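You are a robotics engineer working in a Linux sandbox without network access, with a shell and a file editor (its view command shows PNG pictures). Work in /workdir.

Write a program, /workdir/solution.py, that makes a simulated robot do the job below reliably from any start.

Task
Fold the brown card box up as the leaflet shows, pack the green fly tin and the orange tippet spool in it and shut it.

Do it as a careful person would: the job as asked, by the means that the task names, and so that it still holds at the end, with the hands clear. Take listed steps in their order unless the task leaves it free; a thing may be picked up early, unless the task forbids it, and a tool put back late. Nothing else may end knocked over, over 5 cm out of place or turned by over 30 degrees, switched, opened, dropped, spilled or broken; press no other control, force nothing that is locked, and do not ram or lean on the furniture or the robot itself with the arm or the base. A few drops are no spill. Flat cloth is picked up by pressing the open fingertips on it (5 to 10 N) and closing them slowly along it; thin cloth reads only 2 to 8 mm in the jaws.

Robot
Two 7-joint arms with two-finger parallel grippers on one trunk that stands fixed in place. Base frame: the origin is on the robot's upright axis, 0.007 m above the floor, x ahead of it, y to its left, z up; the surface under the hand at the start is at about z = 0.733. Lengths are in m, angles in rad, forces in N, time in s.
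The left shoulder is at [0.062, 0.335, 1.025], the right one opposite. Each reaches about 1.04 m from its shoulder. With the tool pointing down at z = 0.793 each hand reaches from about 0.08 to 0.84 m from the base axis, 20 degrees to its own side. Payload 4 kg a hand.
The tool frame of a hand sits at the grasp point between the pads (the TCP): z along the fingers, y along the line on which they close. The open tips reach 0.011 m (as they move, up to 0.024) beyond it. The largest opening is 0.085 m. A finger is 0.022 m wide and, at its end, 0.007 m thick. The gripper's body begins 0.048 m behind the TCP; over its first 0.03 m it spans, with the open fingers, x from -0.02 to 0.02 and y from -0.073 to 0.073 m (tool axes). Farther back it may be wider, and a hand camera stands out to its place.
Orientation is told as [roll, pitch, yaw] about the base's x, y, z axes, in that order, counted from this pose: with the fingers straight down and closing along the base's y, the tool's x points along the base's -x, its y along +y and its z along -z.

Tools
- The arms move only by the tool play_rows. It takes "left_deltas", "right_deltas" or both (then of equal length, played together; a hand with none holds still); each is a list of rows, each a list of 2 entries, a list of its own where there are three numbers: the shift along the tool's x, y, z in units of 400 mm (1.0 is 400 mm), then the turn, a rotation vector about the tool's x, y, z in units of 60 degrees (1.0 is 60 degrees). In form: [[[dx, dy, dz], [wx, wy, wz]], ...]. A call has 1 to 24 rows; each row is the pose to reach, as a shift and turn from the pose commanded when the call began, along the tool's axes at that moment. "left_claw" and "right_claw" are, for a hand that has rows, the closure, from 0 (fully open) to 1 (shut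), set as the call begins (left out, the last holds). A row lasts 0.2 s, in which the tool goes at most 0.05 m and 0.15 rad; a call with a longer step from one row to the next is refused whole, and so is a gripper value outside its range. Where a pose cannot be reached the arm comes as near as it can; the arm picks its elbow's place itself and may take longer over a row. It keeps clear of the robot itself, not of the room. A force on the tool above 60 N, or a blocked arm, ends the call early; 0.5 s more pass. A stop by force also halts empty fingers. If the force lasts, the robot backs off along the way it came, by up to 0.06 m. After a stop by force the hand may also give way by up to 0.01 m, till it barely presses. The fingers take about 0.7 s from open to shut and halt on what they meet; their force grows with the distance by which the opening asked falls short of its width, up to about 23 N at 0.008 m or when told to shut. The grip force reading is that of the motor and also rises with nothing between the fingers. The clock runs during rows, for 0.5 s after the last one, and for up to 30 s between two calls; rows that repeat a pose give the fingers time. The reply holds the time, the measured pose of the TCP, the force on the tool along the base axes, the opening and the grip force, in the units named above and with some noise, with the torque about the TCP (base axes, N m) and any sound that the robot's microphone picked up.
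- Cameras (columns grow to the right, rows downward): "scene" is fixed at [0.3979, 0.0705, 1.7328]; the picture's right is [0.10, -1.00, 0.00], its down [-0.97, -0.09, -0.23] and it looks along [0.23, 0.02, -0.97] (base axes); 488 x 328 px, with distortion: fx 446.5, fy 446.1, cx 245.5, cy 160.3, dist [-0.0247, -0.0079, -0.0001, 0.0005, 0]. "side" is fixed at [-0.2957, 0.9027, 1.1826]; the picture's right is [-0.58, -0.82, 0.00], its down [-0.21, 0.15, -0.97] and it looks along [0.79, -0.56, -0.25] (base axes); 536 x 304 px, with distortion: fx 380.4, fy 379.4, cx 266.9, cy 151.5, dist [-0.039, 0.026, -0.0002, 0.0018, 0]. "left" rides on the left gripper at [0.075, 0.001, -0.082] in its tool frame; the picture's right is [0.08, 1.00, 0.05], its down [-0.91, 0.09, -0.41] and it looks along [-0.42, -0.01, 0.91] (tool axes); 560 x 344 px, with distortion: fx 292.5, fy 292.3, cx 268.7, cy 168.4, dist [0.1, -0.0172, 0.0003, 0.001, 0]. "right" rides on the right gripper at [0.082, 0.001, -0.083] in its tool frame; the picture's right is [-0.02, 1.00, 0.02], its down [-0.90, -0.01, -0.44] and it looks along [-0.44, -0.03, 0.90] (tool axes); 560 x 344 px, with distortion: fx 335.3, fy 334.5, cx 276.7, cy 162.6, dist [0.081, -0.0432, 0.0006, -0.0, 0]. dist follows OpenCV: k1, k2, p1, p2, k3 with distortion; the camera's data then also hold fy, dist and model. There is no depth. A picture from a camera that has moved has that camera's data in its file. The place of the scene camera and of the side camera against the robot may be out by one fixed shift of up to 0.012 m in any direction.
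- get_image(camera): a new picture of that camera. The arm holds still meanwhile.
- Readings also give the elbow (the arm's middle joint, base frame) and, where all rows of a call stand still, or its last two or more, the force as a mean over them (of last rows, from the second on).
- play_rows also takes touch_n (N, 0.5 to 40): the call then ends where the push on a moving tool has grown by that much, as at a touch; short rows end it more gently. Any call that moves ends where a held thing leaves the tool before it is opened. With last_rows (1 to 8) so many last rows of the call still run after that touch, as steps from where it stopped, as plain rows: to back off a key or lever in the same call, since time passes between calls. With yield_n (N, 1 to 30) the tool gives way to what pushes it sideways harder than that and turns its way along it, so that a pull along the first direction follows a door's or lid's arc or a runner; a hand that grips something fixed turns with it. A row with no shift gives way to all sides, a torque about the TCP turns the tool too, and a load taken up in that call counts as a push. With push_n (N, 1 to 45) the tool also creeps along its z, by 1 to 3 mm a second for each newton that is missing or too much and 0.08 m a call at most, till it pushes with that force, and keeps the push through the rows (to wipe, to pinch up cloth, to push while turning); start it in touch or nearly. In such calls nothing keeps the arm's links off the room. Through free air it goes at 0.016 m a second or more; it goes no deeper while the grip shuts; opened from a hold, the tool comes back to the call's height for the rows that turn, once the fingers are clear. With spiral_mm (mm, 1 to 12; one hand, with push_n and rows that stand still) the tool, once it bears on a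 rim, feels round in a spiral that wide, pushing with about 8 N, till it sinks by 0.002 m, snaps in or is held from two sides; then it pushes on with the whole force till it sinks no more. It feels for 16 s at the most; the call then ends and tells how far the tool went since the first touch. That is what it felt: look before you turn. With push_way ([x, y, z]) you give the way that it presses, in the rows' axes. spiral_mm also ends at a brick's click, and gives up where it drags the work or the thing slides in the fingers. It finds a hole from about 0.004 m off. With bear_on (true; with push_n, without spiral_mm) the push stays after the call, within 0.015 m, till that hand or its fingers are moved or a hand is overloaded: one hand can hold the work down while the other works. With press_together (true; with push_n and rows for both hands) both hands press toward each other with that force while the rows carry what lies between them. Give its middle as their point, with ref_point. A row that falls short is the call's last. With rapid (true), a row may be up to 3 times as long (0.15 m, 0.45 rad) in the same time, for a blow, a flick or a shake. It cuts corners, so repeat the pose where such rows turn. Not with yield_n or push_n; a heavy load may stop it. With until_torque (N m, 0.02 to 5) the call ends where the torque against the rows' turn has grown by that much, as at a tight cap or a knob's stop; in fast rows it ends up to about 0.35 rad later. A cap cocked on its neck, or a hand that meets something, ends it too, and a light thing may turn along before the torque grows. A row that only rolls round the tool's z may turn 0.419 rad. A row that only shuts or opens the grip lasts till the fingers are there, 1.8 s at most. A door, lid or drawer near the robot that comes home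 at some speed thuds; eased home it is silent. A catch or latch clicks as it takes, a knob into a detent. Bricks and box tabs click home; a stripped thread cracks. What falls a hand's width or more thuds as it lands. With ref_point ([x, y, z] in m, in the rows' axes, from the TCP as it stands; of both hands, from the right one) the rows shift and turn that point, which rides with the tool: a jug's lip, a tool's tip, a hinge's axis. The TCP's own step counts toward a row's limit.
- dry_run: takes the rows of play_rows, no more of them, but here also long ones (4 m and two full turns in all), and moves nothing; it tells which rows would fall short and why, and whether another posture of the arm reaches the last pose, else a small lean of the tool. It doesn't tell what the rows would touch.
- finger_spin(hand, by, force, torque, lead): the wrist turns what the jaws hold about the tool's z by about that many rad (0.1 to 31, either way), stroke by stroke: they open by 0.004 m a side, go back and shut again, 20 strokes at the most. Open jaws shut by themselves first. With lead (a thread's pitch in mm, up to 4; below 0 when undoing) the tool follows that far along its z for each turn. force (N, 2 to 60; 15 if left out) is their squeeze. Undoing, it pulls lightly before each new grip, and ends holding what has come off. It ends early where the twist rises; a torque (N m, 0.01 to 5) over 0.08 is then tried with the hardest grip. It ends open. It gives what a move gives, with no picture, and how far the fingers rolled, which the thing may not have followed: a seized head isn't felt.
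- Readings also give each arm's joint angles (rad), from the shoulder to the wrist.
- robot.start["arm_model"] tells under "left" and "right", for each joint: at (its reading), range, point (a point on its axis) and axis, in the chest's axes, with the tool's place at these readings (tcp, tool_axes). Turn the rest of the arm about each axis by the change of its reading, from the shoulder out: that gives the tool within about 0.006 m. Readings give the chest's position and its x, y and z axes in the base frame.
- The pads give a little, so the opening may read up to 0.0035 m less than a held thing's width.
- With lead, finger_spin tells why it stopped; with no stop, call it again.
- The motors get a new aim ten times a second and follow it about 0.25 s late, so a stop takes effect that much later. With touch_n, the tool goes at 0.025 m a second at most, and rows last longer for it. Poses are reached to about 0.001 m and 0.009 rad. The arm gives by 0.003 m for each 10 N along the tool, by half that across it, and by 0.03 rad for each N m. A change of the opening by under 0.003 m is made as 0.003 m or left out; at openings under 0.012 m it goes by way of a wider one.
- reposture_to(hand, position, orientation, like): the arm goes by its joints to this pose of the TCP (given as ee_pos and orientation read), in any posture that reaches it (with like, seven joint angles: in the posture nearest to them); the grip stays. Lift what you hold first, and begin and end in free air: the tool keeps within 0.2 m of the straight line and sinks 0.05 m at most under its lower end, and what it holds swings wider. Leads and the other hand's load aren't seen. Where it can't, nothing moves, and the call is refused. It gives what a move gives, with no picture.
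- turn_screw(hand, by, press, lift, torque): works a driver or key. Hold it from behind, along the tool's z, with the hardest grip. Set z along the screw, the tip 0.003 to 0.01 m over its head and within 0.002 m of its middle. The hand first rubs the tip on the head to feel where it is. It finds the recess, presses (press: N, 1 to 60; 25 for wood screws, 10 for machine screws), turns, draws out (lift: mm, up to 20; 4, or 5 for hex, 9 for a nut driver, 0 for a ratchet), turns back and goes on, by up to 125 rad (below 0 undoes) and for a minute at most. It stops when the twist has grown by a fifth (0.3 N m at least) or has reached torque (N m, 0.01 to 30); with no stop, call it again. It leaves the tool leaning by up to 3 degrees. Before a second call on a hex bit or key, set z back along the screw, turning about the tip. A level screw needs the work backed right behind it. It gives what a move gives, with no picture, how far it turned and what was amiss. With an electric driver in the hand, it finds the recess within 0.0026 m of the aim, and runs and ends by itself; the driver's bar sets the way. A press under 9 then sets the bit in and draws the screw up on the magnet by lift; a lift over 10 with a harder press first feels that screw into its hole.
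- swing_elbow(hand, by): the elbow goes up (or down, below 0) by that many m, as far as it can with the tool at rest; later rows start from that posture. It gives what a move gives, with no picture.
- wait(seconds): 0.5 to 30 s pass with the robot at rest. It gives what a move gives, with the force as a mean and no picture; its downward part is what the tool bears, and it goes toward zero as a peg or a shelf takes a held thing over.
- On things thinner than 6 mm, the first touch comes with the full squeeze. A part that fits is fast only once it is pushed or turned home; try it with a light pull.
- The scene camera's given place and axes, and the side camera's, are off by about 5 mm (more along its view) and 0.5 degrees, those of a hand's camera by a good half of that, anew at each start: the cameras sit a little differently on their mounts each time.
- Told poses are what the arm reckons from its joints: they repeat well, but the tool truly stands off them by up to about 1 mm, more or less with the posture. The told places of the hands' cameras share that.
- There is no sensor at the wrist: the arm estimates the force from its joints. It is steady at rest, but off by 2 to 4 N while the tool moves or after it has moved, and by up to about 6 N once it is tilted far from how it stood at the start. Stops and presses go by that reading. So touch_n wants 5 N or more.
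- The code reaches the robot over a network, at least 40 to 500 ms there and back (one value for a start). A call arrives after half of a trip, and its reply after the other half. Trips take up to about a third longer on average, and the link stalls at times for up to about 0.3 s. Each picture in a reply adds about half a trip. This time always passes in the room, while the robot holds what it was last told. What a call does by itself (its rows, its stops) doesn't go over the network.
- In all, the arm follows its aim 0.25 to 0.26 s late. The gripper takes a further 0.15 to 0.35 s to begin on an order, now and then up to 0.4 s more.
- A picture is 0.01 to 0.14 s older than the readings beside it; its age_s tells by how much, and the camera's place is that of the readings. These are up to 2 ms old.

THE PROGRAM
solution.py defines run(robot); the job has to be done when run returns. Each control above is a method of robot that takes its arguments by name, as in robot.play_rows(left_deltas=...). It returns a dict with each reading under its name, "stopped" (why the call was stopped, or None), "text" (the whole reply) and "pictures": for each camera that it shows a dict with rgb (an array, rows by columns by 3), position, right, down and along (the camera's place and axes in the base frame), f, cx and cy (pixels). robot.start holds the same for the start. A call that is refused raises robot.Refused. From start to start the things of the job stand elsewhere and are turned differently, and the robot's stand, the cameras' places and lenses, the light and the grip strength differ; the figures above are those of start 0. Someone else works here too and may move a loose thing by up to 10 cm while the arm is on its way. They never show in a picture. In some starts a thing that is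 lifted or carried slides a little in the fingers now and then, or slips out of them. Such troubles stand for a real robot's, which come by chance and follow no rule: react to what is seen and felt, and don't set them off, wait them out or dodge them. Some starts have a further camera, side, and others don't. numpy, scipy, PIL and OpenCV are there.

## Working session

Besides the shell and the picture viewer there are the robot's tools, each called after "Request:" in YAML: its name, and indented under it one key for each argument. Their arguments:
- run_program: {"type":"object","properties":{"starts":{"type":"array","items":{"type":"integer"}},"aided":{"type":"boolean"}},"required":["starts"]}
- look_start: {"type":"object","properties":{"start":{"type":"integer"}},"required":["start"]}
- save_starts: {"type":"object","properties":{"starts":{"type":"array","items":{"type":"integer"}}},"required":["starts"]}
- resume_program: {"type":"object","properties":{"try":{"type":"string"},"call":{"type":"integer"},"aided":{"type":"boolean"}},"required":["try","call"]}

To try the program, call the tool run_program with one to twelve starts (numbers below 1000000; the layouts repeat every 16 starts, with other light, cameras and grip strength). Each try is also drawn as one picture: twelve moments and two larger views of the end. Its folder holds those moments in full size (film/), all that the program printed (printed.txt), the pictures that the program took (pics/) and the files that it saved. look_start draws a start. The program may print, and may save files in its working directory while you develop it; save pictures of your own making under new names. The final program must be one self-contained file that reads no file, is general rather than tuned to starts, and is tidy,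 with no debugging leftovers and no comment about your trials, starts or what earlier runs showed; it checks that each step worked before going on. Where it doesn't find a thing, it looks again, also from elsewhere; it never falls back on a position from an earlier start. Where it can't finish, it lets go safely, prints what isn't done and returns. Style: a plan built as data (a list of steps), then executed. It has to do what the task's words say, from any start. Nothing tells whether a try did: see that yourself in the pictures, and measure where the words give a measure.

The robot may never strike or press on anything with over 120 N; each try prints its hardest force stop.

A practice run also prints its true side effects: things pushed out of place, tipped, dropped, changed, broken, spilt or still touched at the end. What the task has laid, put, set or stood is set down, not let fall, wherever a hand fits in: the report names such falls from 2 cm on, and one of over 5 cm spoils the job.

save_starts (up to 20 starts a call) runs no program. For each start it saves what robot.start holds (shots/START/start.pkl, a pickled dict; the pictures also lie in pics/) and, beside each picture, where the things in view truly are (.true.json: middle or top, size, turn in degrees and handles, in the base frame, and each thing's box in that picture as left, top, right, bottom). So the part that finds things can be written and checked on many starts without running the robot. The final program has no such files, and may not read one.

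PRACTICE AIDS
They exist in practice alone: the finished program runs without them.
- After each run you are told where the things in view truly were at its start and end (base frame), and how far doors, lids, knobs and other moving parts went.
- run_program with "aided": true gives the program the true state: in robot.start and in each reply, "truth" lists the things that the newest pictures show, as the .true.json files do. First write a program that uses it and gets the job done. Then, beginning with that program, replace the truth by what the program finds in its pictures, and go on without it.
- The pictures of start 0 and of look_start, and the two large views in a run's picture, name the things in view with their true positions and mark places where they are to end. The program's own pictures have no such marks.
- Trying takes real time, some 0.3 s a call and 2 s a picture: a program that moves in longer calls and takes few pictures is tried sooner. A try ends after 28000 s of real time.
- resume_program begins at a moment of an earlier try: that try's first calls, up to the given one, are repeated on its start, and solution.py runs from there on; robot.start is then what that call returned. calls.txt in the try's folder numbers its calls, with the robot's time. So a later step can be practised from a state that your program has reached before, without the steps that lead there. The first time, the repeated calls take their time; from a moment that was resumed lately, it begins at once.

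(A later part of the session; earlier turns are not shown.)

Request:
run_program:
  starts: [15,0,9,2,5,10,12,1]
  aided: true

```text
start 15: the program ran to its end; ended at 411 s after 239 calls; force stops 0; side effects: none; picture: runs/047_start15/film.png
truly, at the start (base frame, m): brown card box middle [0.599, -0.155, 0.746], turned 128.0 degrees; green fly tin middle [0.783, 0.121, 0.752], turned -67.0 degrees; brown card box inside top [0.598, -0.156, 0.747], turned 128.0 degrees; orange tippet spool middle [0.7, -0.493, 0.753], turned -88.0 degrees; brown card box left lid wing middle [0.524, -0.352, 0.746], turned to 0.0 degrees (shut 90.0, open 0.0); brown card box left back ear middle [0.603, -0.305, 0.746], turned to 0.0 degrees (shut 90.0, open 0.0); brown card box lid middle [0.46, -0.266, 0.746], turned to -0.0 degrees (shut 90.0, open 0.0); brown card box lid flap middle [0.396, -0.317, 0.746], turned to 0.0 degrees (shut 90.0, open 0.0); brown card box back wall middle [0.528, -0.212, 0.746], turned to -0.0 degrees (shut 90.0, open 0.0); brown card box left side middle [0.674, -0.249, 0.746], turned to -0.0 degrees (shut 90.0, open 0.0); brown card box right lid wing middle [0.391, -0.184, 0.746], turned to 0.0 degrees (shut 90.0, open 0.0); brown card box right back ear middle [0.455, -0.118, 0.746], turned to 0.0 degrees (shut 90.0, open 0.0); brown card box left front ear middle [0.744, -0.193, 0.746], turned to -0.0 degrees (shut 90.0, open 0.0); brown card box front wall middle [0.671, -0.098, 0.746], turned to -0.0 degrees (shut 90.0, open 0.0); brown card box right side middle [0.525, -0.062, 0.746], turned to 0.0 degrees (shut 90.0, open 0.0); box leaflet middle [0.897, -0.233, 0.877], turned -97.0 degrees
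truly, at the end (base frame, m): brown card box middle [0.585, 0.021, 0.746], turned 176.0 degrees; green fly tin middle [0.743, 0.282, 0.752], turned -67.0 degrees; brown card box inside top [0.585, 0.019, 0.747], turned 176.0 degrees; orange tippet spool middle [0.7, -0.493, 0.753], turned -88.0 degrees; brown card box wall top middle [0.589, 0.082, 0.801], turned to 94.0 degrees (shut 90.0, open 0.0); brown card box front wall middle [0.59, 0.085, 0.773], turned to 89.5 degrees (shut 90.0, open 0.0); brown card box inner wall middle [0.589, 0.078, 0.773], turned to 85.3 degrees (shut 90.0, open 0.0); brown card box left front ear middle [0.651, 0.077, 0.773], turned to 89.6 degrees (shut 90.0, open 0.0); brown card box right front ear middle [0.527, 0.086, 0.773], turned to 89.6 degrees (shut 90.0, open 0.0); brown card box lid middle [0.573, -0.157, 0.746], turned to -0.0 degrees (shut 90.0, open 0.0); brown card box lid flap middle [0.567, -0.239, 0.746], turned to 0.0 degrees (shut 90.0, open 0.0); brown card box back wall middle [0.579, -0.071, 0.746], turned to 0.0 degrees (shut 90.0, open 0.0); brown card box right lid wing middle [0.466, -0.153, 0.746], turned to 0.1 degrees (shut 90.0, open 0.0); brown card box left lid wing middle [0.679, -0.168, 0.746], turned to 0.0 degrees (shut 90.0, open 0.0); brown card box left side middle [0.676, 0.014, 0.773], turned to 90.0 degrees (shut 90.0, open 0.0); brown card box right side middle [0.494, 0.027, 0.773], turned to 89.8 degrees (shut 90.0, open 0.0)
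truly, parts that move: brown card box left lid wing turns from 90 (shut) to 0 (open) degrees: 0 at the start, 0 to 0.1 on the way, 0 at the end; brown card box left back ear turns from 90 (shut) to 0 (open) degrees: 0 at the start, -30.6 to 150.2 on the way, 88.4 at the end; brown card box lid turns from 90 (shut) to 0 (open) degrees: -0 at the start, -0.1 to -0 on the way, -0 at the end; brown card box lid flap turns from 90 (shut) to 0 (open) degrees: 0 at the start, 0 to 0 on the way, 0 at the end; brown card box back wall turns from 90 (shut) to 0 (open) degrees: -0 at the start, -0 to 0.1 on the way, 0 at the end; brown card box left side turns from 90 (shut) to 0 (open) degrees: -0 at the start, -0 to 147.6 on the way, 90 at the end; brown card box right lid wing turns from 90 (shut) to 0 (open) degrees: 0 at the start, 0 to 0.1 on the way, 0.1 at the end; brown card box right back ear turns from 90 (shut) to 0 (open) degrees: 0 at the start, -20.2 to 152.4 on the way, 89.7 at the end

start 0: the program ran to its end; ended at 657 s after 375 calls; force stops 0; side effects: none; picture: runs/047_start0/film.png
truly, at the start (base frame, m): brown card box middle [0.609, 0.14, 0.734], turned -155.0 degrees; green fly tin middle [0.649, 0.463, 0.741], turned 33.0 degrees; brown card box inside top [0.61, 0.138, 0.736], turned -155.0 degrees; orange tippet spool middle [0.712, -0.156, 0.741], turned -63.0 degrees; brown card box right lid wing middle [0.59, -0.07, 0.734], turned to 0.0 degrees (shut 90.0, open 0.0); brown card box right back ear middle [0.54, 0.007, 0.734], turned to 0.0 degrees (shut 90.0, open 0.0); brown card box inner wall middle [0.543, 0.278, 0.734], turned to -0.0 degrees (shut 90.0, open 0.0); brown card box wall top middle [0.556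, 0.251, 0.734], turned to -0.0 degrees (shut 90.0, open 0.0); brown card box lid middle [0.685, -0.021, 0.734], turned to -0.0 degrees (shut 90.0, open 0.0); brown card box lid flap middle [0.721, -0.095, 0.734], turned to -0.0 degrees (shut 90.0, open 0.0); brown card box left front ear middle [0.678, 0.272, 0.734], turned to -0.0 degrees (shut 90.0, open 0.0); brown card box front wall middle [0.569, 0.223, 0.734], turned to -0.0 degrees (shut 90.0, open 0.0); brown card box right side middle [0.501, 0.089, 0.734], turned to -0.0 degrees (shut 90.0, open 0.0); brown card box back wall middle [0.648, 0.057, 0.734], turned to -0.0 degrees (shut 90.0, open 0.0); brown card box left side middle [0.716, 0.191, 0.734], turned to -0.0 degrees (shut 90.0, open 0.0); brown card box right front ear middle [0.463, 0.17, 0.734], turned to -0.0 degrees (shut 90.0, open 0.0)
truly, at the end (base frame, m): brown card box middle [0.595, -0.008, 0.734], turned -176.0 degrees; green fly tin middle [0.643, -0.008, 0.744], turned 96.0 degrees; brown card box inside top [0.595, -0.01, 0.736], turned -176.0 degrees; orange tippet spool middle [0.567, -0.013, 0.744], turned -62.0 degrees; brown card box wall top middle [0.59, 0.053, 0.789], turned to 92.6 degrees (shut 90.0, open 0.0); brown card box lid flap middle [0.608, -0.193, 0.876], turned to 55.8 degrees (shut 90.0, open 0.0); brown card box inner wall middle [0.591, 0.049, 0.762], turned to 86.6 degrees (shut 90.0, open 0.0); brown card box front wall middle [0.59, 0.056, 0.762], turned to 89.5 degrees (shut 90.0, open 0.0); brown card box left back ear middle [0.661, -0.065, 0.762], turned to 88.4 degrees (shut 90.0, open 0.0); brown card box right back ear middle [0.537, -0.073, 0.762], turned to 89.0 degrees (shut 90.0, open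 0.0); brown card box back wall middle [0.601, -0.092, 0.753], turned to 43.3 degrees (shut 90.0, open 0.0); brown card box left side middle [0.686, -0.002, 0.762], turned to 89.9 degrees (shut 90.0, open 0.0); brown card box right side middle [0.503, -0.014, 0.762], turned to 90.0 degrees (shut 90.0, open 0.0); brown card box left front ear middle [0.652, 0.057, 0.762], turned to 89.6 degrees (shut 90.0, open 0.0); brown card box right front ear middle [0.528, 0.048, 0.762], turned to 89.6 degrees (shut 90.0, open 0.0); brown card box lid middle [0.605, -0.154, 0.813], turned to 0.6 degrees (shut 90.0, open 0.0)
truly, parts that move: brown card box right lid wing turns from 90 (shut) to 0 (open) degrees: 0 at the start, -0.1 to 162.7 on the way, 92.1 at the end; brown card box right back ear turns from 90 (shut) to 0 (open) degrees: 0 at the start, -27.9 to 151.2 on the way, 89 at the end; brown card box inner wall turns from 90 (shut) to 0 (open) degrees: -0 at the start, -0 to 109.1 on the way, 86.6 at the end; brown card box wall top turns from 90 (shut) to 0 (open) degrees: -0 at the start, -0.2 to 97.2 on the way, 92.6 at the end; brown card box lid turns from 90 (shut) to 0 (open) degrees: -0 at the start, -0.1 to 7.7 on the way, 0.6 at the end; brown card box lid flap turns from 90 (shut) to 0 (open) degrees: -0 at the start, -0 to 105.6 on the way, 55.8 at the end; brown card box left front ear turns from 90 (shut) to 0 (open) degrees: -0 at the start, -27.9 to 150.2 on the way, 89.6 at the end; brown card box front wall turns from 90 (shut) to 0 (open) degrees: -0 at the start, -0 to 91.5 on the way, 89.5 at the end

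start 9: the program ran to its end; ended at 612 s after 346 calls; force stops 0; side effects: none; picture: runs/047_start9/film.png
truly, at the start (base frame, m): brown card box middle [0.493, -0.05, 0.745], turned -166.0 degrees; green fly tin middle [0.67, 0.271, 0.751], turned 158.0 degrees; brown card box inside top [0.493, -0.052, 0.747], turned -166.0 degrees; orange tippet spool middle [0.591, -0.373, 0.752], turned -91.0 degrees; brown card box lid middle [0.535, -0.224, 0.745], turned to -0.0 degrees (shut 90.0, open 0.0); brown card box right lid wing middle [0.432, -0.252, 0.745], turned to 0.0 degrees (shut 90.0, open 0.0); brown card box lid flap middle [0.555, -0.303, 0.745], turned to -0.0 degrees (shut 90.0, open 0.0); brown card box back wall middle [0.515, -0.14, 0.745], turned to -0.0 degrees (shut 90.0, open 0.0); brown card box right back ear middle [0.399, -0.166, 0.745], turned to 0.0 degrees (shut 90.0, open 0.0); brown card box inner wall middle [0.457, 0.098, 0.745], turned to 0.0 degrees (shut 90.0, open 0.0); brown card box wall top middle [0.464, 0.069, 0.745], turned to -0.0 degrees (shut 90.0, open 0.0); brown card box left lid wing middle [0.64, -0.201, 0.745], turned to 0.0 degrees (shut 90.0, open 0.0); brown card box front wall middle [0.471, 0.039, 0.745], turned to -0.0 degrees (shut 90.0, open 0.0); brown card box left back ear middle [0.63, -0.11, 0.745], turned to 0.0 degrees (shut 90.0, open 0.0); brown card box right side middle [0.377, -0.079, 0.745], turned to -0.0 degrees (shut 90.0, open 0.0); brown card box right front ear middle [0.356, 0.009, 0.745], turned to -0.0 degrees (shut 90.0, open 0.0)
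truly, at the end (base frame, m): brown card box middle [0.496, 0.076, 0.745], turned -180.0 degrees; green fly tin middle [0.541, 0.073, 0.754], turned -89.0 degrees; brown card box inside top [0.496, 0.075, 0.747], turned -180.0 degrees; orange tippet spool middle [0.47, 0.073, 0.755], turned -91.0 degrees; brown card box wall top middle [0.496, 0.137, 0.8], turned to 90.0 degrees (shut 90.0, open 0.0); brown card box front wall middle [0.496, 0.141, 0.773], turned to 89.5 degrees (shut 90.0, open 0.0); brown card box lid flap middle [0.496, 0.129, 0.779], turned to 88.0 degrees (shut 90.0, open 0.0); brown card box back wall middle [0.497, 0.011, 0.773], turned to 87.7 degrees (shut 90.0, open 0.0); brown card box inner wall middle [0.496, 0.134, 0.773], turned to 89.3 degrees (shut 90.0, open 0.0); brown card box right front ear middle [0.434, 0.137, 0.773], turned to 89.6 degrees (shut 90.0, open 0.0); brown card box left front ear middle [0.558, 0.137, 0.773], turned to 89.6 degrees (shut 90.0, open 0.0); brown card box right back ear middle [0.434, 0.015, 0.773], turned to 89.5 degrees (shut 90.0, open 0.0); brown card box lid middle [0.496, 0.069, 0.801], turned to 91.7 degrees (shut 90.0, open 0.0); brown card box left back ear middle [0.559, 0.016, 0.773], turned to 89.5 degrees (shut 90.0, open 0.0); brown card box left lid wing middle [0.582, 0.073, 0.781], turned to 94.9 degrees (shut 90.0, open 0.0); brown card box right lid wing middle [0.41, 0.072, 0.781], turned to 92.8 degrees (shut 90.0, open 0.0)
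truly, parts that move: brown card box lid turns from 90 (shut) to 0 (open) degrees: -0 at the start, -0.2 to 91.7 on the way, 91.7 at the end; brown card box right lid wing turns from 90 (shut) to 0 (open) degrees: 0 at the start, 0 to 160.6 on the way, 92.8 at the end; brown card box lid flap turns from 90 (shut) to 0 (open) degrees: -0 at the start, -0 to 112.9 on the way, 88 at the end; brown card box back wall turns from 90 (shut) to 0 (open) degrees: -0 at the start, -0.1 to 90.5 on the way, 87.7 at the end; brown card box right back ear turns from 90 (shut) to 0 (open) degrees: 0 at the start, -23.1 to 152.9 on the way, 89.5 at the end; brown card box inner wall turns from 90 (shut) to 0 (open) degrees: 0 at the start, 0 to 108.9 on the way, 89.3 at the end; brown card box wall top turns from 90 (shut) to 0 (open) degrees: -0 at the start, -0.3 to 97.3 on the way, 90 at the end; brown card box left lid wing turns from 90 (shut) to 0 (open) degrees: 0 at the start, 0 to 162 on the way, 94.9 at the end

start 2: the program ran to its end; ended at 633 s after 356 calls; force stops 1, the hardest at 60 N; side effects: none; picture: runs/047_start2/film.png
truly, at the start (base frame, m): brown card box middle [0.537, 0.127, 0.742], turned 147.0 degrees; green fly tin middle [0.634, 0.462, 0.749], turned -20.0 degrees; brown card box inside top [0.536, 0.126, 0.744], turned 147.0 degrees; orange tippet spool middle [0.595, -0.199, 0.749], turned -118.0 degrees; brown card box left lid wing middle [0.529, -0.083, 0.742], turned to 0.0 degrees (shut 90.0, open 0.0); brown card box right front ear middle [0.486, 0.267, 0.742], turned to -0.0 degrees (shut 90.0, open 0.0); brown card box lid flap middle [0.396, -0.091, 0.742], turned to -0.0 degrees (shut 90.0, open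 0.0); brown card box left back ear middle [0.588, -0.013, 0.742], turned to 0.0 degrees (shut 90.0, open 0.0); brown card box lid middle [0.441, -0.023, 0.742], turned to -0.0 degrees (shut 90.0, open 0.0); brown card box right side middle [0.437, 0.192, 0.742], turned to -0.0 degrees (shut 90.0, open 0.0); brown card box front wall middle [0.587, 0.204, 0.742], turned to -0.0 degrees (shut 90.0, open 0.0); brown card box wall top middle [0.604, 0.23, 0.742], turned to -0.0 degrees (shut 90.0, open 0.0); brown card box inner wall middle [0.62, 0.256, 0.742], turned to -0.0 degrees (shut 90.0, open 0.0); brown card box back wall middle [0.488, 0.05, 0.742], turned to -0.0 degrees (shut 90.0, open 0.0); brown card box right back ear middle [0.388, 0.116, 0.742], turned to 0.0 degrees (shut 90.0, open 0.0); brown card box left side middle [0.637, 0.062, 0.742], turned to -0.0 degrees (shut 90.0, open 0.0)
truly, at the end (base frame, m): brown card box middle [0.492, 0.165, 0.742], turned 179.0 degrees; green fly tin middle [0.538, 0.159, 0.752], turned -90.0 degrees; brown card box inside top [0.492, 0.163, 0.744], turned 179.0 degrees; orange tippet spool middle [0.465, 0.162, 0.752], turned -118.0 degrees; brown card box wall top middle [0.493, 0.226, 0.797], turned to 90.0 degrees (shut 90.0, open 0.0); brown card box lid flap middle [0.493, 0.218, 0.776], turned to 88.3 degrees (shut 90.0, open 0.0); brown card box front wall middle [0.493, 0.229, 0.77], turned to 89.5 degrees (shut 90.0, open 0.0); brown card box back wall middle [0.492, 0.1, 0.77], turned to 87.6 degrees (shut 90.0, open 0.0); brown card box inner wall middle [0.493, 0.222, 0.77], turned to 89.3 degrees (shut 90.0, open 0.0); brown card box right front ear middle [0.431, 0.226, 0.77], turned to 89.6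 degrees (shut 90.0, open 0.0); brown card box left front ear middle [0.555, 0.225, 0.77], turned to 89.6 degrees (shut 90.0, open 0.0); brown card box right back ear middle [0.429, 0.104, 0.77], turned to 89.5 degrees (shut 90.0, open 0.0); brown card box lid middle [0.492, 0.158, 0.798], turned to 91.3 degrees (shut 90.0, open 0.0); brown card box left back ear middle [0.554, 0.103, 0.77], turned to 89.5 degrees (shut 90.0, open 0.0); brown card box left lid wing middle [0.577, 0.16, 0.778], turned to 95.5 degrees (shut 90.0, open 0.0); brown card box right lid wing middle [0.406, 0.162, 0.778], turned to 91.9 degrees (shut 90.0, open 0.0)
truly, parts that move: brown card box left lid wing turns from 90 (shut) to 0 (open) degrees: 0 at the start, 0 to 161.6 on the way, 95.5 at the end; brown card box right front ear turns from 90 (shut) to 0 (open) degrees: -0 at the start, -27.9 to 151.4 on the way, 89.6 at the end; brown card box lid flap turns from 90 (shut) to 0 (open) degrees: -0 at the start, -0 to 113.9 on the way, 88.3 at the end; brown card box left back ear turns from 90 (shut) to 0 (open) degrees: 0 at the start, -27.9 to 150.4 on the way, 89.5 at the end; brown card box lid turns from 90 (shut) to 0 (open) degrees: -0 at the start, -0.1 to 91.3 on the way, 91.3 at the end; brown card box right side turns from 90 (shut) to 0 (open) degrees: -0 at the start, -0 to 146.8 on the way, 89.9 at the end; brown card box front wall turns from 90 (shut) to 0 (open) degrees: -0 at the start, -0 to 91.4 on the way, 89.5 at the end; brown card box wall top turns from 90 (shut) to 0 (open) degrees: -0 at the start, -1.7 to 97.1 on the way, 90 at the end

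start 5: the program ran to its end; ended at 584 s after 342 calls; force stops 0; side effects: none; picture: runs/047_start5/film.png
truly, at the start (base frame, m): brown card box middle [0.547, -0.087, 0.748], turned 157.0 degrees; green fly tin middle [0.64, 0.277, 0.754], turned 83.0 degrees; brown card box inside top [0.547, -0.089, 0.749], turned 157.0 degrees; orange tippet spool middle [0.57, -0.399, 0.754], turned -111.0 degrees; brown card box lid middle [0.479, -0.252, 0.748], turned to -0.0 degrees (shut 90.0, open 0.0); brown card box right front ear middle [0.472, 0.042, 0.748], turned to -0.0 degrees (shut 90.0, open 0.0); brown card box back wall middle [0.512, -0.172, 0.748], turned to -0.0 degrees (shut 90.0, open 0.0); brown card box inner wall middle [0.607, 0.054, 0.748], turned to -0.0 degrees (shut 90.0, open 0.0); brown card box left lid wing middle [0.576, -0.296, 0.748], turned to 0.0 degrees (shut 90.0, open 0.0); brown card box lid flap middle [0.447, -0.327, 0.748], turned to -0.0 degrees (shut 90.0, open 0.0); brown card box wall top middle [0.595, 0.026, 0.748], turned to -0.0 degrees (shut 90.0, open 0.0); brown card box right lid wing middle [0.379, -0.213, 0.748], turned to 0.0 degrees (shut 90.0, open 0.0); brown card box left back ear middle [0.622, -0.216, 0.748], turned to 0.0 degrees (shut 90.0, open 0.0); brown card box front wall middle [0.583, -0.002, 0.748], turned to -0.0 degrees (shut 90.0, open 0.0); brown card box right back ear middle [0.403, -0.124, 0.748], turned to 0.0 degrees (shut 90.0, open 0.0); brown card box right side middle [0.437, -0.041, 0.748], turned to -0.0 degrees (shut 90.0, open 0.0)
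truly, at the end (base frame, m): brown card box middle [0.506, 0.04, 0.748], turned 180.0 degrees; green fly tin middle [0.55, 0.034, 0.757], turned 90.0 degrees; brown card box inside top [0.506, 0.038, 0.749], turned 180.0 degrees; orange tippet spool middle [0.478, 0.037, 0.757], turned -111.0 degrees; brown card box wall top middle [0.506, 0.101, 0.803], turned to 94.1 degrees (shut 90.0, open 0.0); brown card box front wall middle [0.506, 0.104, 0.776], turned to 89.5 degrees (shut 90.0, open 0.0); brown card box lid flap middle [0.506, 0.092, 0.781], turned to 88.0 degrees (shut 90.0, open 0.0); brown card box back wall middle [0.506, -0.026, 0.776], turned to 87.7 degrees (shut 90.0, open 0.0); brown card box inner wall middle [0.506, 0.097, 0.775], turned to 85.2 degrees (shut 90.0, open 0.0); brown card box left front ear middle [0.569, 0.1, 0.776], turned to 89.6 degrees (shut 90.0, open 0.0); brown card box right front ear middle [0.444, 0.101, 0.776], turned to 89.6 degrees (shut 90.0, open 0.0); brown card box left back ear middle [0.568, -0.022, 0.776], turned to 89.5 degrees (shut 90.0, open 0.0); brown card box right back ear middle [0.444, -0.021, 0.776], turned to 89.5 degrees (shut 90.0, open 0.0); brown card box lid middle [0.506, 0.032, 0.804], turned to 91.7 degrees (shut 90.0, open 0.0); brown card box left lid wing middle [0.592, 0.035, 0.783], turned to 93.9 degrees (shut 90.0, open 0.0); brown card box right lid wing middle [0.42, 0.036, 0.784], turned to 92.5 degrees (shut 90.0, open 0.0)
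truly, parts that move: brown card box lid turns from 90 (shut) to 0 (open) degrees: -0 at the start, -0.1 to 91.7 on the way, 91.7 at the end; brown card box right front ear turns from 90 (shut) to 0 (open) degrees: -0 at the start, -26.7 to 152.7 on the way, 89.6 at the end; brown card box back wall turns from 90 (shut) to 0 (open) degrees: -0 at the start, -0.1 to 90.5 on the way, 87.7 at the end; brown card box inner wall turns from 90 (shut) to 0 (open) degrees: -0 at the start, -0 to 109.2 on the way, 85.2 at the end; brown card box left lid wing turns from 90 (shut) to 0 (open) degrees: 0 at the start, 0 to 164.7 on the way, 93.9 at the end; brown card box lid flap turns from 90 (shut) to 0 (open) degrees: -0 at the start, -0 to 112.5 on the way, 88 at the end; brown card box wall top turns from 90 (shut) to 0 (open) degrees: -0 at the start, -1.6 to 97.1 on the way, 94.1 at the end; brown card box right lid wing turns from 90 (shut) to 0 (open) degrees: 0 at the start, 0 to 163.4 on the way, 92.5 at the end

start 10: the program ran to its end; ended at 582 s after 339 calls; force stops 0; side effects: none; picture: runs/047_start10/film.png
truly, at the start (base frame, m): brown card box middle [0.519, 0.074, 0.735], turned 176.0 degrees; green fly tin middle [0.593, 0.405, 0.741], turned -45.0 degrees; brown card box inside top [0.519, 0.072, 0.736], turned 176.0 degrees; orange tippet spool middle [0.659, -0.314, 0.741], turned -74.0 degrees; brown card box lid flap middle [0.5, -0.185, 0.735], turned to -0.0 degrees (shut 90.0, open 0.0); brown card box lid middle [0.506, -0.104, 0.735], turned to -0.0 degrees (shut 90.0, open 0.0); brown card box left lid wing middle [0.613, -0.114, 0.735], turned to 0.0 degrees (shut 90.0, open 0.0); brown card box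 back wall middle [0.512, -0.017, 0.735], turned to -0.0 degrees (shut 90.0, open 0.0); brown card box right lid wing middle [0.399, -0.099, 0.735], turned to 0.0 degrees (shut 90.0, open 0.0); brown card box inner wall middle [0.53, 0.227, 0.735], turned to -0.0 degrees (shut 90.0, open 0.0); brown card box left back ear middle [0.631, -0.024, 0.735], turned to 0.0 degrees (shut 90.0, open 0.0); brown card box wall top middle [0.528, 0.197, 0.735], turned to -0.0 degrees (shut 90.0, open 0.0); brown card box front wall middle [0.525, 0.166, 0.735], turned to -0.0 degrees (shut 90.0, open 0.0); brown card box right back ear middle [0.394, -0.007, 0.735], turned to 0.0 degrees (shut 90.0, open 0.0); brown card box right front ear middle [0.407, 0.173, 0.735], turned to -0.0 degrees (shut 90.0, open 0.0); brown card box left front ear middle [0.644, 0.156, 0.735], turned to -0.0 degrees (shut 90.0, open 0.0)
truly, at the end (base frame, m): brown card box middle [0.503, 0.037, 0.735], turned -170.0 degrees; green fly tin middle [0.549, 0.043, 0.744], turned -79.0 degrees; brown card box inside top [0.503, 0.036, 0.736], turned -170.0 degrees; orange tippet spool middle [0.477, 0.03, 0.744], turned -74.0 degrees; brown card box wall top middle [0.493, 0.098, 0.79], turned to 93.9 degrees (shut 90.0, open 0.0); brown card box front wall middle [0.492, 0.101, 0.762], turned to 89.5 degrees (shut 90.0, open 0.0); brown card box lid flap middle [0.494, 0.089, 0.767], turned to 87.8 degrees (shut 90.0, open 0.0); brown card box back wall middle [0.514, -0.027, 0.762], turned to 87.7 degrees (shut 90.0, open 0.0); brown card box inner wall middle [0.493, 0.094, 0.762], turned to 85.3 degrees (shut 90.0, open 0.0); brown card box left front ear middle [0.554, 0.108, 0.762], turned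 to 89.6 degrees (shut 90.0, open 0.0); brown card box right front ear middle [0.431, 0.087, 0.762], turned to 89.6 degrees (shut 90.0, open 0.0); brown card box right back ear middle [0.452, -0.033, 0.762], turned to 89.5 degrees (shut 90.0, open 0.0); brown card box left back ear middle [0.574, -0.012, 0.762], turned to 89.5 degrees (shut 90.0, open 0.0); brown card box lid middle [0.504, 0.03, 0.79], turned to 91.9 degrees (shut 90.0, open 0.0); brown card box left lid wing middle [0.587, 0.048, 0.77], turned to 96.0 degrees (shut 90.0, open 0.0); brown card box right lid wing middle [0.419, 0.019, 0.77], turned to 93.8 degrees (shut 90.0, open 0.0)
truly, parts that move: brown card box lid flap turns from 90 (shut) to 0 (open) degrees: -0 at the start, -0 to 114.5 on the way, 87.8 at the end; brown card box lid turns from 90 (shut) to 0 (open) degrees: -0 at the start, -0.1 to 91.9 on the way, 91.9 at the end; brown card box left lid wing turns from 90 (shut) to 0 (open) degrees: 0 at the start, 0 to 162.5 on the way, 96 at the end; brown card box back wall turns from 90 (shut) to 0 (open) degrees: -0 at the start, -0.1 to 90.5 on the way, 87.7 at the end; brown card box right lid wing turns from 90 (shut) to 0 (open) degrees: 0 at the start, 0 to 161.7 on the way, 93.8 at the end; brown card box inner wall turns from 90 (shut) to 0 (open) degrees: -0 at the start, -0 to 109 on the way, 85.3 at the end; brown card box left back ear turns from 90 (shut) to 0 (open) degrees: 0 at the start, -27.9 to 151.4 on the way, 89.5 at the end; brown card box wall top turns from 90 (shut) to 0 (open) degrees: -0 at the start, -0.1 to 97.3 on the way, 93.9 at the end

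start 12: the program ran to its end; ended at 404 s after 234 calls; force stops 0; side effects: none; picture: runs/047_start12/film.png
truly, at the start (base frame, m): brown card box middle [0.487, 0.263, 0.744], turned 163.0 degrees; green fly tin middle [0.521, 0.589, 0.751], turned 91.0 degrees; brown card box inside top [0.487, 0.262, 0.745], turned 163.0 degrees; orange tippet spool middle [0.611, -0.15, 0.751], turned -93.0 degrees; brown card box lid flap middle [0.412, 0.014, 0.744], turned to -0.0 degrees (shut 90.0, open 0.0); brown card box lid middle [0.436, 0.093, 0.744], turned to -0.0 degrees (shut 90.0, open 0.0); brown card box right front ear middle [0.399, 0.384, 0.744], turned to -0.0 degrees (shut 90.0, open 0.0); brown card box inner wall middle [0.531, 0.41, 0.744], turned to 0.0 degrees (shut 90.0, open 0.0); brown card box right lid wing middle [0.332, 0.12, 0.744], turned to 0.0 degrees (shut 90.0, open 0.0); brown card box wall top middle [0.522, 0.381, 0.744], turned to -0.0 degrees (shut 90.0, open 0.0); brown card box front wall middle [0.513, 0.351, 0.744], turned to -0.0 degrees (shut 90.0, open 0.0); brown card box left lid wing middle [0.538, 0.059, 0.744], turned to 0.0 degrees (shut 90.0, open 0.0); brown card box right side middle [0.373, 0.297, 0.744], turned to -0.0 degrees (shut 90.0, open 0.0); brown card box back wall middle [0.461, 0.175, 0.744], turned to -0.0 degrees (shut 90.0, open 0.0); brown card box right back ear middle [0.347, 0.211, 0.744], turned to 0.0 degrees (shut 90.0, open 0.0); brown card box left front ear middle [0.627, 0.316, 0.744], turned to -0.0 degrees (shut 90.0, open 0.0)
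truly, at the end (base frame, m): brown card box middle [0.485, 0.189, 0.744], turned -179.0 degrees; green fly tin middle [0.521, 0.589, 0.751], turned 91.0 degrees; brown card box inside top [0.485, 0.187, 0.745], turned -179.0 degrees; orange tippet spool middle [0.611, -0.15, 0.751], turned -93.0 degrees; brown card box wall top middle [0.485, 0.25, 0.8], turned to 69.9 degrees (shut 90.0, open 0.0); brown card box front wall middle [0.484, 0.253, 0.772], turned to 89.6 degrees (shut 90.0, open 0.0); brown card box inner wall middle [0.485, 0.245, 0.774], turned to 106.1 degrees (shut 90.0, open 0.0); brown card box right front ear middle [0.422, 0.249, 0.772], turned to 89.6 degrees (shut 90.0, open 0.0); brown card box left front ear middle [0.547, 0.25, 0.772], turned to 89.6 degrees (shut 90.0, open 0.0); brown card box lid middle [0.487, 0.01, 0.744], turned to -0.1 degrees (shut 90.0, open 0.0); brown card box lid flap middle [0.488, -0.072, 0.744], turned to 0.0 degrees (shut 90.0, open 0.0); brown card box back wall middle [0.486, 0.097, 0.744], turned to 0.1 degrees (shut 90.0, open 0.0); brown card box right lid wing middle [0.38, 0.006, 0.744], turned to 0.0 degrees (shut 90.0, open 0.0); brown card box right side middle [0.394, 0.187, 0.772], turned to 89.6 degrees (shut 90.0, open 0.0); brown card box left lid wing middle [0.595, 0.009, 0.744], turned to 0.0 degrees (shut 90.0, open 0.0); brown card box left side middle [0.577, 0.19, 0.772], turned to 89.5 degrees (shut 90.0, open 0.0)
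truly, parts that move: brown card box lid flap turns from 90 (shut) to 0 (open) degrees: -0 at the start, -0 to -0 on the way, 0 at the end; brown card box lid turns from 90 (shut) to 0 (open) degrees: -0 at the start, -0.1 to -0 on the way, -0.1 at the end; brown card box right front ear turns from 90 (shut) to 0 (open) degrees: -0 at the start, -27.9 to 153.8 on the way, 89.6 at the end; brown card box inner wall turns from 90 (shut) to 0 (open) degrees: 0 at the start, -1.1 to 107.8 on the way, 106.1 at the end; brown card box right lid wing turns from 90 (shut) to 0 (open) degrees: 0 at the start, 0 to 0.1 on the way, 0 at the end; brown card box wall top turns from 90 (shut) to 0 (open) degrees: -0 at the start, -0.1 to 97.2 on the way, 69.9 at the end; brown card box front wall turns from 90 (shut) to 0 (open) degrees: -0 at the start, -0 to 91.9 on the way, 89.6 at the end; brown card box left lid wing turns from 90 (shut) to 0 (open) degrees: 0 at the start, 0 to 0 on the way, 0 at the end

start 1: the program ran to its end; ended at 656 s after 340 calls; force stops 0; side effects: none; picture: runs/047_start1/film.png
truly, at the start (base frame, m): brown card box middle [0.538, 0.149, 0.746], turned 5.0 degrees; green fly tin middle [0.669, 0.453, 0.753], turned -81.0 degrees; brown card box inside top [0.538, 0.15, 0.747], turned 5.0 degrees; orange tippet spool middle [0.671, -0.252, 0.752], turned -86.0 degrees; brown card box lid middle [0.524, 0.326, 0.746], turned to -0.0 degrees (shut 90.0, open 0.0); brown card box lid flap middle [0.517, 0.408, 0.746], turned to -0.0 degrees (shut 90.0, open 0.0); brown card box right lid wing middle [0.63, 0.338, 0.746], turned to 0.0 degrees (shut 90.0, open 0.0); brown card box back wall middle [0.53, 0.24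, 0.746], turned to -0.0 degrees (shut 90.0, open 0.0); brown card box left lid wing middle [0.417, 0.321, 0.746], turned to 0.0 degrees (shut 90.0, open 0.0); brown card box right back ear middle [0.649, 0.248, 0.746], turned to 0.0 degrees (shut 90.0, open 0.0); brown card box left back ear middle [0.412, 0.229, 0.746], turned to 0.0 degrees (shut 90.0, open 0.0); brown card box left front ear middle [0.426, 0.049, 0.746], turned to -0.0 degrees (shut 90.0, open 0.0); brown card box right side middle [0.657, 0.158, 0.746], turned to -0.0 degrees (shut 90.0, open 0.0); brown card box left side middle [0.419, 0.139, 0.746], turned to -0.0 degrees (shut 90.0, open 0.0); brown card box inner wall middle [0.55, -0.004, 0.746], turned to 0.0 degrees (shut 90.0, open 0.0); brown card box wall top middle [0.548, 0.026, 0.746], turned to -0.0 degrees (shut 90.0, open 0.0)
truly, at the end (base frame, m): brown card box middle [0.539, 0.001, 0.746], turned 3.0 degrees; green fly tin middle [0.586, 0.008, 0.756], turned -88.0 degrees; brown card box inside top [0.538, 0.003, 0.747], turned 3.0 degrees; orange tippet spool middle [0.51, 0.007, 0.755], turned -85.0 degrees; brown card box wall top middle [0.541, -0.06, 0.801], turned to 89.6 degrees (shut 90.0, open 0.0); brown card box front wall middle [0.541, -0.063, 0.774], turned to 89.5 degrees (shut 90.0, open 0.0); brown card box lid flap middle [0.541, -0.051, 0.78], turned to 88.1 degrees (shut 90.0, open 0.0); brown card box back wall middle [0.536, 0.067, 0.774], turned to 87.7 degrees (shut 90.0, open 0.0); brown card box inner wall middle [0.541, -0.056, 0.774], turned to 89.6 degrees (shut 90.0, open 0.0); brown card box left front ear middle [0.479, -0.062, 0.774], turned to 89.6 degrees (shut 90.0, open 0.0); brown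 card box right front ear middle [0.603, -0.057, 0.774], turned to 89.6 degrees (shut 90.0, open 0.0); brown card box left back ear middle [0.474, 0.059, 0.774], turned to 89.5 degrees (shut 90.0, open 0.0); brown card box right back ear middle [0.598, 0.065, 0.774], turned to 89.5 degrees (shut 90.0, open 0.0); brown card box lid middle [0.538, 0.009, 0.802], turned to 91.6 degrees (shut 90.0, open 0.0); brown card box left lid wing middle [0.453, 0.001, 0.782], turned to 93.7 degrees (shut 90.0, open 0.0); brown card box right lid wing middle [0.624, 0.009, 0.782], turned to 93.7 degrees (shut 90.0, open 0.0)
truly, parts that move: brown card box lid turns from 90 (shut) to 0 (open) degrees: -0 at the start, -0.1 to 91.6 on the way, 91.6 at the end; brown card box lid flap turns from 90 (shut) to 0 (open) degrees: -0 at the start, -0 to 115.3 on the way, 88.1 at the end; brown card box right lid wing turns from 90 (shut) to 0 (open) degrees: 0 at the start, 0 to 162.6 on the way, 93.7 at the end; brown card box back wall turns from 90 (shut) to 0 (open) degrees: -0 at the start, -0.1 to 90.5 on the way, 87.7 at the end; brown card box left lid wing turns from 90 (shut) to 0 (open) degrees: 0 at the start, 0 to 162.3 on the way, 93.7 at the end; brown card box right back ear turns from 90 (shut) to 0 (open) degrees: 0 at the start, -27.9 to 162 on the way, 89.5 at the end; brown card box left back ear turns from 90 (shut) to 0 (open) degrees: 0 at the start, -27.9 to 152.8 on the way, 89.5 at the end; brown card box left front ear turns from 90 (shut) to 0 (open) degrees: -0 at the start, -27.9 to 152.2 on the way, 89.6 at the end
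```

```bash
cd /workdir && ./S 047; cat V
```

```text
-- 047_start0: [16] HITCH spool packed: the spool is not where it was; [16] HITCH spool packed: the spool is not where it was; [16] FAILED spool packed; [16] real 1067; 
   looks/step: 1:2 2:2 16:3 
-- 047_start1: [17] DONE; [17] real 1154; 
   looks/step: 
-- 047_start10: [1] !! share 0.92; [17] DONE; [17] real 979; 
   looks/step: 
-- 047_start12: [9] FAILED inner wall locked; [9] real 716; 
   looks/step: 9:3 
-- 047_start15: [9] FAILED inner wall locked; [9] real 705; 
   looks/step: 1:2 9:3 
-- 047_start2: [1] !! share 0.92; [15] HITCH tin moved up: stopped in row 4 (left hand): the force on the tool passed its limit at 60 N (th; [17] DONE; [17] real 1113; 
   looks/step: 1:2 15:2 
-- 047_start5: [17] DONE; [17] real 1035; 
   looks/step: 
-- 047_start9: [8] !! share 0.82; [17] DONE; [17] real 1052; 
   looks/step: 
#!/bin/bash
# V rundir step [sed range]
sed -n "/^== $2 /,/^== $(($2+1)) /p" /workdir/runs/$1/log.txt | grep -v -E 'stand_back' | cut -c1-${W:-150} | sed -n "${3:-1,200}p"
```

```bash
cd /workdir && echo START0; ./V 047_start0 16; echo START15; W=190 ./V 047_start15 9 1,50; 
```

```text
START0
== 16 spool packed (call 333)
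#334 583s pick: F[-0.8 -180.1 200.4]f[-1 0 -1]w85 B[0.3 129.7 205.2]f[-2 -1 0] 
#335 586s pick: B[-12.0 371.0 60.3]f[-0 -0 1]w85 
   found spool right [-10 371 54 49] [-11 368 51 51]
#337 587s pick: B[-11.1 370.6 32.8]f[-0 -1 2]w85 
#338 589s pick: B[-10.3 371.0 12.0]f[-2 0 1]w85 
#339 591s pick: B[-10.4 370.5 -0.7]f[-2 0 1]w50 
#340 592s pick: B[-10.4 370.6 12.9]f[-1 -1 -2]w50 spool[-10 368 18]t0 
#341 597s pack: B[-74.8 27.6 102.0]f[-3 -0 -0]w50 spool[-74 25 108]t9 
#342 599s pack: B[27.2 4.6 85.4]f[-3 1 -0]w50 spool[27 2 91]t0 
#343 601s set_down: B[26.5 4.8 5.3]f[-1 -1 2]w50 spool[27 2 11]t0 
#344 603s set_down: B[26.6 5.1 6.0]f[0 -0 2]w59 
#345 604s set_down: B[26.2 5.4 92.2]f[-1 0 -2]w59 
#346 605s let_go: F[-1.1 -179.3 210.7]f[-1 1 -1]w85 B[25.9 5.6 102.3]f[-2 0 -4]w59 
   seen-true [0.8 0.7 -0.0 0.1] lid=4/1
#350 610s lies_inside: F[-0.4 8.6 110.1]f[-1 0 0]w80 
   found spool left None [27 2 51 51]
#352 615s clear_view: F[164.9 -550.8 289.2]f[-2 1 -0]w85 
#353 619s clear_view: B[240.5 502.8 275.9]f[-2 0 -1] 
   found spool scene [28 2 56 55] [27 2 51 51]
#355 622s pick: B[0.1 280.6 199.8]f[-0 -1 -0] 
#356 626s pick: F[28.1 2.3 59.7]f[-0 0 2]w85 
   found spool left None [27 2 51 51]
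HITCH spool packed: the spool is not where it was
#358 628s let_go: F[27.8 2.0 69.5]f[-0 0 1]w85 B[0.1 280.5 209.2]f[0 -1 -1] 
   seen-true [0.8 0.4 -0.0 0.1] lid=4/1
#362 632s lies_inside: F[-0.9 9.0 110.9]f[-1 -1 -0]w85 
   found spool left None [27 3 51 51]
#364 639s clear_view: F[221.3 -604.4 289.0]f[-3 2 0]w85 
#365 642s clear_view: B[303.0 549.5 275.8]f[-3 -1 -1] 
   found spool scene [28 2 56 55] [27 3 51 51]
#367 646s pick: B[-0.0 280.5 200.6]f[-1 -0 -0] 
#368 650s pick: F[27.6 2.8 59.7]f[-1 1 -2]w85 
   found spool left None [27 3 51 51]
HITCH spool packed: the spool is not where it was
#370 652s let_go: F[27.7 3.4 69.3]f[-1 1 -1]w85 B[-0.2 280.7 210.9]f[-0 0 -2] 
   seen-true [0.9 0.3 -0.0 0.0] WT=90/93
#374 656s lies_inside: F[-1.0 9.6 109.9]f[-1 -1 2]w85 
   found spool left None [27 3 51 51]
FAILED spool packed
real 1067
START15
== 9 inner wall locked (call 185)
#186 332s lock_inner_wall: F[0.3 -198.5 115.4]f[1 -1 -0] box[-0.0 -0.3 -0.5 -0.0] 
#187 335s hold: B[0.5 42.0 6.6]f[5 3 15] 
#188 336s bear: B[0.5 41.9 6.5]f[2 4 26] 
#189 339s roll_inner_wall: F[0.5 -155.0 54.4]f[1 -0 2] 
#190 340s roll_inner_wall: F[-0.2 -115.1 68.4]f[0 -2 0] FW=57 
#191 342s roll_inner_wall: F[0.2 -89.3 78.8]f[0 -3 2] FW=76 
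#192 343s roll_inner_wall: F[0.3 -66.3 76.9]f[0 -5 1] FW=90 WT=8 IW=16 
#193 344s roll_inner_wall: F[-0.2 -49.2 72.2]f[1 -7 4] WT=25 IW=33 FFE=114 NFE=105 
#194 345s roll_inner_wall: F[-0.0 -39.0 71.0]f[1 -5 3] WT=33 
#195 346s roll_inner_wall: F[-0.2 -39.4 69.4]f[1 -1 8] WT=37 FFE=95 NFE=94 
#196 347s roll_inner_wall: F[-0.3 -40.9 63.5]f[2 1 12] FW=86 WT=60 FFE=89 NFE=91 
#197 348s roll_inner_wall: F[-0.0 -39.5 55.8]f[2 1 11] WT=83 FS=88 NS=88 NFE=89 
#198 348s roll_inner_wall: F[-0.6 -37.3 50.2]f[1 1 9] FW=88 WT=96 IW=31 FS=90 NS=90 
#199 349s roll_inner_wall: F[-0.8 -33.0 43.4]f[-0 1 7] IW=37 
#200 350s roll_inner_wall: F[-0.8 -29.9 36.6]f[-0 0 7] IW=42 
#201 351s roll_inner_wall: F[0.1 -28.2 29.0]f[1 1 6] IW=48 
#202 352s bear: B[0.2 41.3 6.4]f[6 5 38] box[-0.5 -1.6 -0.5 0.3] 
#203 353s roll_inner_wall: F[0.4 -25.2 14.1]f[1 2 5] IW=55 
#204 354s roll_inner_wall: F[0.8 -23.6 4.9]f[-0 3 2] IW=57 
#205 355s roll_inner_wall: F[1.0 -29.5 3.0]f[-2 10 0] IW=64 
#206 356s roll_inner_wall: F[2.2 -33.1 2.8]f[-2 13 1] B[-0.2 37.5 6.6]f[2 -1 36] box[-0.4 -5.3 -0.5 0.9] 
#207 357s roll_inner_wall: F[2.6 -39.6 5.2]f[0 13 1] B[-0.3 36.7 6.6]f[1 -4 35] WT=82 IW=85 
#208 358s roll_inner_wall: F[2.4 -44.3 6.8]f[-0 15 0] B[-0.2 36.6 6.7]f[0 -8 34] WT=75 IW=96 
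#209 359s roll_inner_wall: F[2.2 -49.2 8.6]f[-0 14 0] B[-0.2 36.6 6.7]f[-1 -10 33] FW=90 WT=70 IW=107 
#210 360s roll_inner_wall: F[2.3 -52.0 8.9]f[1 13 1] B[-0.1 36.5 6.8]f[-1 -13 32] IW=109 
#211 362s roll_inner_wall: F[0.1 -33.8 11.7]f[-1 0 -1] B[-0.2 36.5 6.7]f[-1 -1 28] WT=78 IW=101 
#212 363s roll_inner_wall: F[0.3 -33.8 73.3]f[-0 -1 0] 
#213 366s lock_inner_wall: F[-0.1 -49.2 57.5]f[9 -2 24] box[0.5 -0.8 -0.5 1.1] WT=90 IW=89  heard: click, click
#214 369s lock_inner_wall: 
#215 370s lock_inner_wall: F[0.5 -50.2 70.3]f[-0 -0 1] 
#216 371s let_go: F[0.6 -50.4 80.1]f[0 -0 1] B[-0.3 42.1 16.2]f[1 1 -3] 
   seen-true [-1.1 -0.2 0.5 -0.3] FW=81/90 WT=96/90 IW=92/89 NBE=94/90
#220 377s lock_inner_wall: F[-0.2 -199.1 116.2]f[1 -0 2] 
#221 379s hold: F[0.2 -200.1 115.8]f[0 -0 2] B[-0.0 40.7 6.6]f[4 4 14] 
#222 381s bear: B[-0.1 40.6 6.6]f[3 5 26] 
#223 384s lock_inner_wall: F[0.2 -48.8 57.2]f[11 -3 29] 
#224 387s lock_inner_wall: 
#225 388s lock_inner_wall: F[0.2 -50.0 70.4]f[0 0 -0] 
#226 390s let_go: F[0.4 -49.9 80.3]f[-1 -0 -2] B[-0.6 40.2 16.2]f[1 0 -0] 
   seen-true [-1.1 -0.4 0.5 -0.3] FW=81/90 WT=95/91 IW=94/88 FFE=86/90 NBE=94/90
#230 395s lock_inner_wall: F[-0.1 -198.7 116.2]f[1 -1 1] 
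#231 398s hold: F[-0.2 -200.1 115.8]f[1 -0 -0] B[0.0 41.2 6.9]f[2 2 13] 
#232 399s bear: B[-0.0 41.1 6.8]f[2 5 26] 
#233 403s lock_inner_wall: F[-0.2 -48.7 57.1]f[12 -5 35] WT=94 IW=85 
#234 405s lock_inner_wall: 
#235 406s lock_inner_wall: F[0.5 -49.8 69.9]f[0 -1 -0] 
#236 408s let_go: F[0.5 -49.5 79.8]f[1 0 -0] B[-0.5 40.3 15.8]f[1 -1 -2] 
   seen-true [-1.0 -0.2 0.5 -0.3] FW=81/90 IW=92/85 FFE=86/90 NS=93/90 NBE=94/90
FAILED inner wall locked
```

```bash
cd /workdir && echo START12; W=190 ./V 047_start12 9 1,75; echo START2; W=200 ./V 047_start2 15
```

```text
START12
== 9 inner wall locked (call 162)
#163 287s lock_inner_wall: F[-0.2 -199.8 115.9]f[-3 0 -2] box[0.5 -0.6 -0.6 0.1] 
#164 289s hold: B[2.1 41.7 6.3]f[-1 3 15] 
#165 290s bear: B[2.0 41.5 6.2]f[2 8 29] 
#166 292s roll_inner_wall: F[0.6 -153.7 55.2]f[-2 -1 -2] 
#167 294s roll_inner_wall: F[0.5 -114.1 69.1]f[-2 -3 -3] FW=59 
#168 295s roll_inner_wall: F[0.7 -88.9 79.1]f[-2 -2 -2] FW=77 
#169 296s roll_inner_wall: F[0.1 -65.8 77.9]f[-3 -4 -2] FW=90 WT=9 IW=16 
#170 297s roll_inner_wall: F[-0.3 -47.1 72.0]f[-2 -7 2] WT=28 IW=31 FFE=113 NFE=107 
#171 298s roll_inner_wall: F[-0.1 -36.8 71.2]f[-2 -6 2] WT=37 
#172 299s roll_inner_wall: F[-0.1 -39.9 68.9]f[-2 -0 8] B[1.4 40.6 6.3]f[0 6 27] FW=88 WT=46 FFE=90 NFE=91 
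#173 300s roll_inner_wall: F[-0.2 -41.3 61.9]f[-1 0 8] FW=84 WT=68 NS=85 NFE=89 
#174 301s roll_inner_wall: F[0.0 -39.1 55.0]f[-2 2 10] FW=86 WT=83 IW=33 FS=89 NS=89 
#175 301s roll_inner_wall: F[-0.3 -37.3 49.1]f[-3 -0 8] box[-0.5 -2.0 -0.6 0.3] FW=88 WT=97 
#176 302s roll_inner_wall: F[0.0 -32.9 42.5]f[-1 1 7] IW=38 
#177 303s roll_inner_wall: F[0.1 -29.2 34.9]f[-2 1 4] IW=42 
#178 304s roll_inner_wall: F[0.4 -28.2 27.9]f[-1 2 4] IW=48 
#179 305s bear: B[0.9 39.6 6.1]f[2 7 37] 
#180 306s roll_inner_wall: F[0.3 -25.3 13.7]f[-2 3 3] IW=54 
#181 307s roll_inner_wall: F[1.0 -23.0 5.8]f[-1 3 1] 
#182 308s roll_inner_wall: F[1.2 -30.6 3.8]f[-1 6 0] box[-1.0 -3.6 -0.6 0.3] IW=63 
#183 309s roll_inner_wall: F[1.0 -34.3 4.7]f[-1 13 0] B[-0.0 36.1 6.2]f[-1 -2 32] box[-1.6 -6.6 -0.3 0.1] 
#184 310s roll_inner_wall: F[1.0 -39.7 5.8]f[-0 11 -2] B[-0.2 33.8 6.2]f[-2 -8 29] box[-2.0 -8.9 -0.6 0.4] WT=87 IW=77 
#185 311s roll_inner_wall: F[1.1 -44.8 8.1]f[-0 16 -3] B[-0.2 33.7 6.3]f[-3 -11 29] WT=80 IW=88 
#186 312s roll_inner_wall: F[0.9 -48.3 9.6]f[-1 16 -4] B[-0.2 33.8 6.3]f[-3 -14 28] WT=74 IW=98 
#187 313s roll_inner_wall: F[0.9 -51.7 10.7]f[-2 16 -2] WT=70 IW=106 
#188 314s roll_inner_wall: F[0.7 -33.2 12.3]f[-2 -1 -1] B[-0.2 34.1 6.2]f[-4 -4 24] FW=90 IW=108 
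#189 316s roll_inner_wall: F[0.5 -33.5 74.1]f[-4 -1 -3] 
#190 319s lock_inner_wall: F[-0.5 -48.7 58.3]f[6 -3 30] box[0.4 -1.2 -0.6 0.3] 
#191 321s lock_inner_wall: 
#192 322s lock_inner_wall: F[0.1 -49.3 70.4]f[-2 -2 -2] 
#193 326s lock_inner_wall: F[-47.7 -49.8 59.7]f[6 -3 30] 
#194 328s lock_inner_wall: 
#195 329s lock_inner_wall: F[-47.7 -49.3 71.1]f[-3 -2 -1] 
#196 332s lock_inner_wall: F[48.5 -49.2 59.5]f[8 -0 35] 
#197 335s lock_inner_wall: 
#198 336s lock_inner_wall: F[48.7 -49.5 71.2]f[-1 1 -4] 
#199 337s let_go: F[48.7 -49.1 82.2]f[1 1 -3] B[2.7 41.4 15.7]f[-3 -1 -2] 
   seen-true [-0.0 0.2 0.6 -0.1] WT=87/70 IW=89/107
#203 342s lock_inner_wall: F[0.6 -199.3 116.4]f[-2 1 -3] 
#204 345s hold: B[1.7 41.5 6.2]f[1 4 15] 
#205 346s bear: B[1.7 41.5 6.1]f[2 8 27] 
#206 350s lock_inner_wall: F[0.4 -49.5 59.8]f[11 -1 41] 
#207 352s lock_inner_wall: 
#208 353s lock_inner_wall: F[1.1 -49.5 70.9]f[-2 -0 -2] 
#209 357s lock_inner_wall: F[-47.7 -49.1 59.7]f[10 -2 38] 
#210 359s lock_inner_wall: 
#211 360s lock_inner_wall: F[-47.3 -49.7 70.6]f[-2 0 -2] 
#212 364s lock_inner_wall: F[47.3 -48.1 58.1]f[6 1 40] IW=106 
#213 366s lock_inner_wall: 
#214 367s lock_inner_wall: F[48.3 -49.5 70.9]f[-1 1 -3] 
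#215 368s let_go: F[47.7 -48.9 81.5]f[-2 1 -2] B[1.9 40.7 15.8]f[-3 -1 -0] 
   seen-true [-0.0 0.2 0.6 -0.1] WT=89/70 IW=89/106
#219 374s lock_inner_wall: F[-0.3 -199.2 115.7]f[-2 0 -2] 
#220 376s hold: B[1.3 41.4 6.3]f[-0 4 17] 
#221 377s bear: B[1.3 41.3 6.2]f[1 8 28] 
#222 381s lock_inner_wall: F[-0.1 -49.6 59.4]f[11 -3 51] 
#223 384s lock_inner_wall: 
#224 385s lock_inner_wall: F[0.6 -49.3 70.5]f[-2 -1 -2] 
#225 389s lock_inner_wall: F[-47.9 -49.8 59.5]f[13 -2 44] 
#226 391s lock_inner_wall: 
#227 392s lock_inner_wall: F[-47.8 -49.4 70.4]f[-0 -1 -1] 
#228 396s lock_inner_wall: F[47.6 -48.9 57.9]f[10 -1 50] 
#229 398s lock_inner_wall: 
#230 400s lock_inner_wall: F[48.4 -49.7 71.2]f[-1 1 -3] 
#231 402s let_go: F[48.4 -49.6 81.6]f[-3 -0 -2] B[1.4 40.9 16.2]f[-4 -1 -0] 
   seen-true [0.0 0.4 0.6 -0.1] WT=87/70 IW=89/106
FAILED inner wall locked
real 716
START2
== 15 tin moved up (call 297)
#298 541s nudge_tin: F[22.0 6.8 10.4]f[1 2 0] tin[-34 7 11]t0 stopped in row 4 (left hand): the force on the tool passed its limit at 60 N (the readings
HITCH tin moved up: stopped in row 4 (left hand): the force on the tool passed its limit at 60 N (the readings are f
#299 542s let_go: F[21.8 6.6 21.1]f[-1 0 -1]w16 B[-0.2 129.3 214.8]f[-0 -0 -3] 
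   seen-true [-0.1 -0.5 0.6 0.0]
#305 548s lies_inside: F[-0.4 9.3 110.4]f[-0 -1 -0]w85 
   found tin left [-33 8 76 47] [-34 7 78 49]
#307 552s nudge_tin: F[15.0 7.1 7.4]f[-0 0 0] 
#308 554s nudge_tin: F[-1.2 8.1 7.0]f[1 -1 -2] tin[-47 7 11]t0 
#309 555s let_go: F[-0.8 7.8 17.6]f[0 0 -0] B[0.2 129.7 214.7]f[1 -1 -2] 
   seen-true [-0.4 -0.8 0.6 0.0]
#313 559s lies_inside: F[-0.1 11.0 110.1]f[-1 0 -1]w79 
   found tin left [-45 8 76 47] [-46 7 78 49]
== 16 spool packed (call 314)
```

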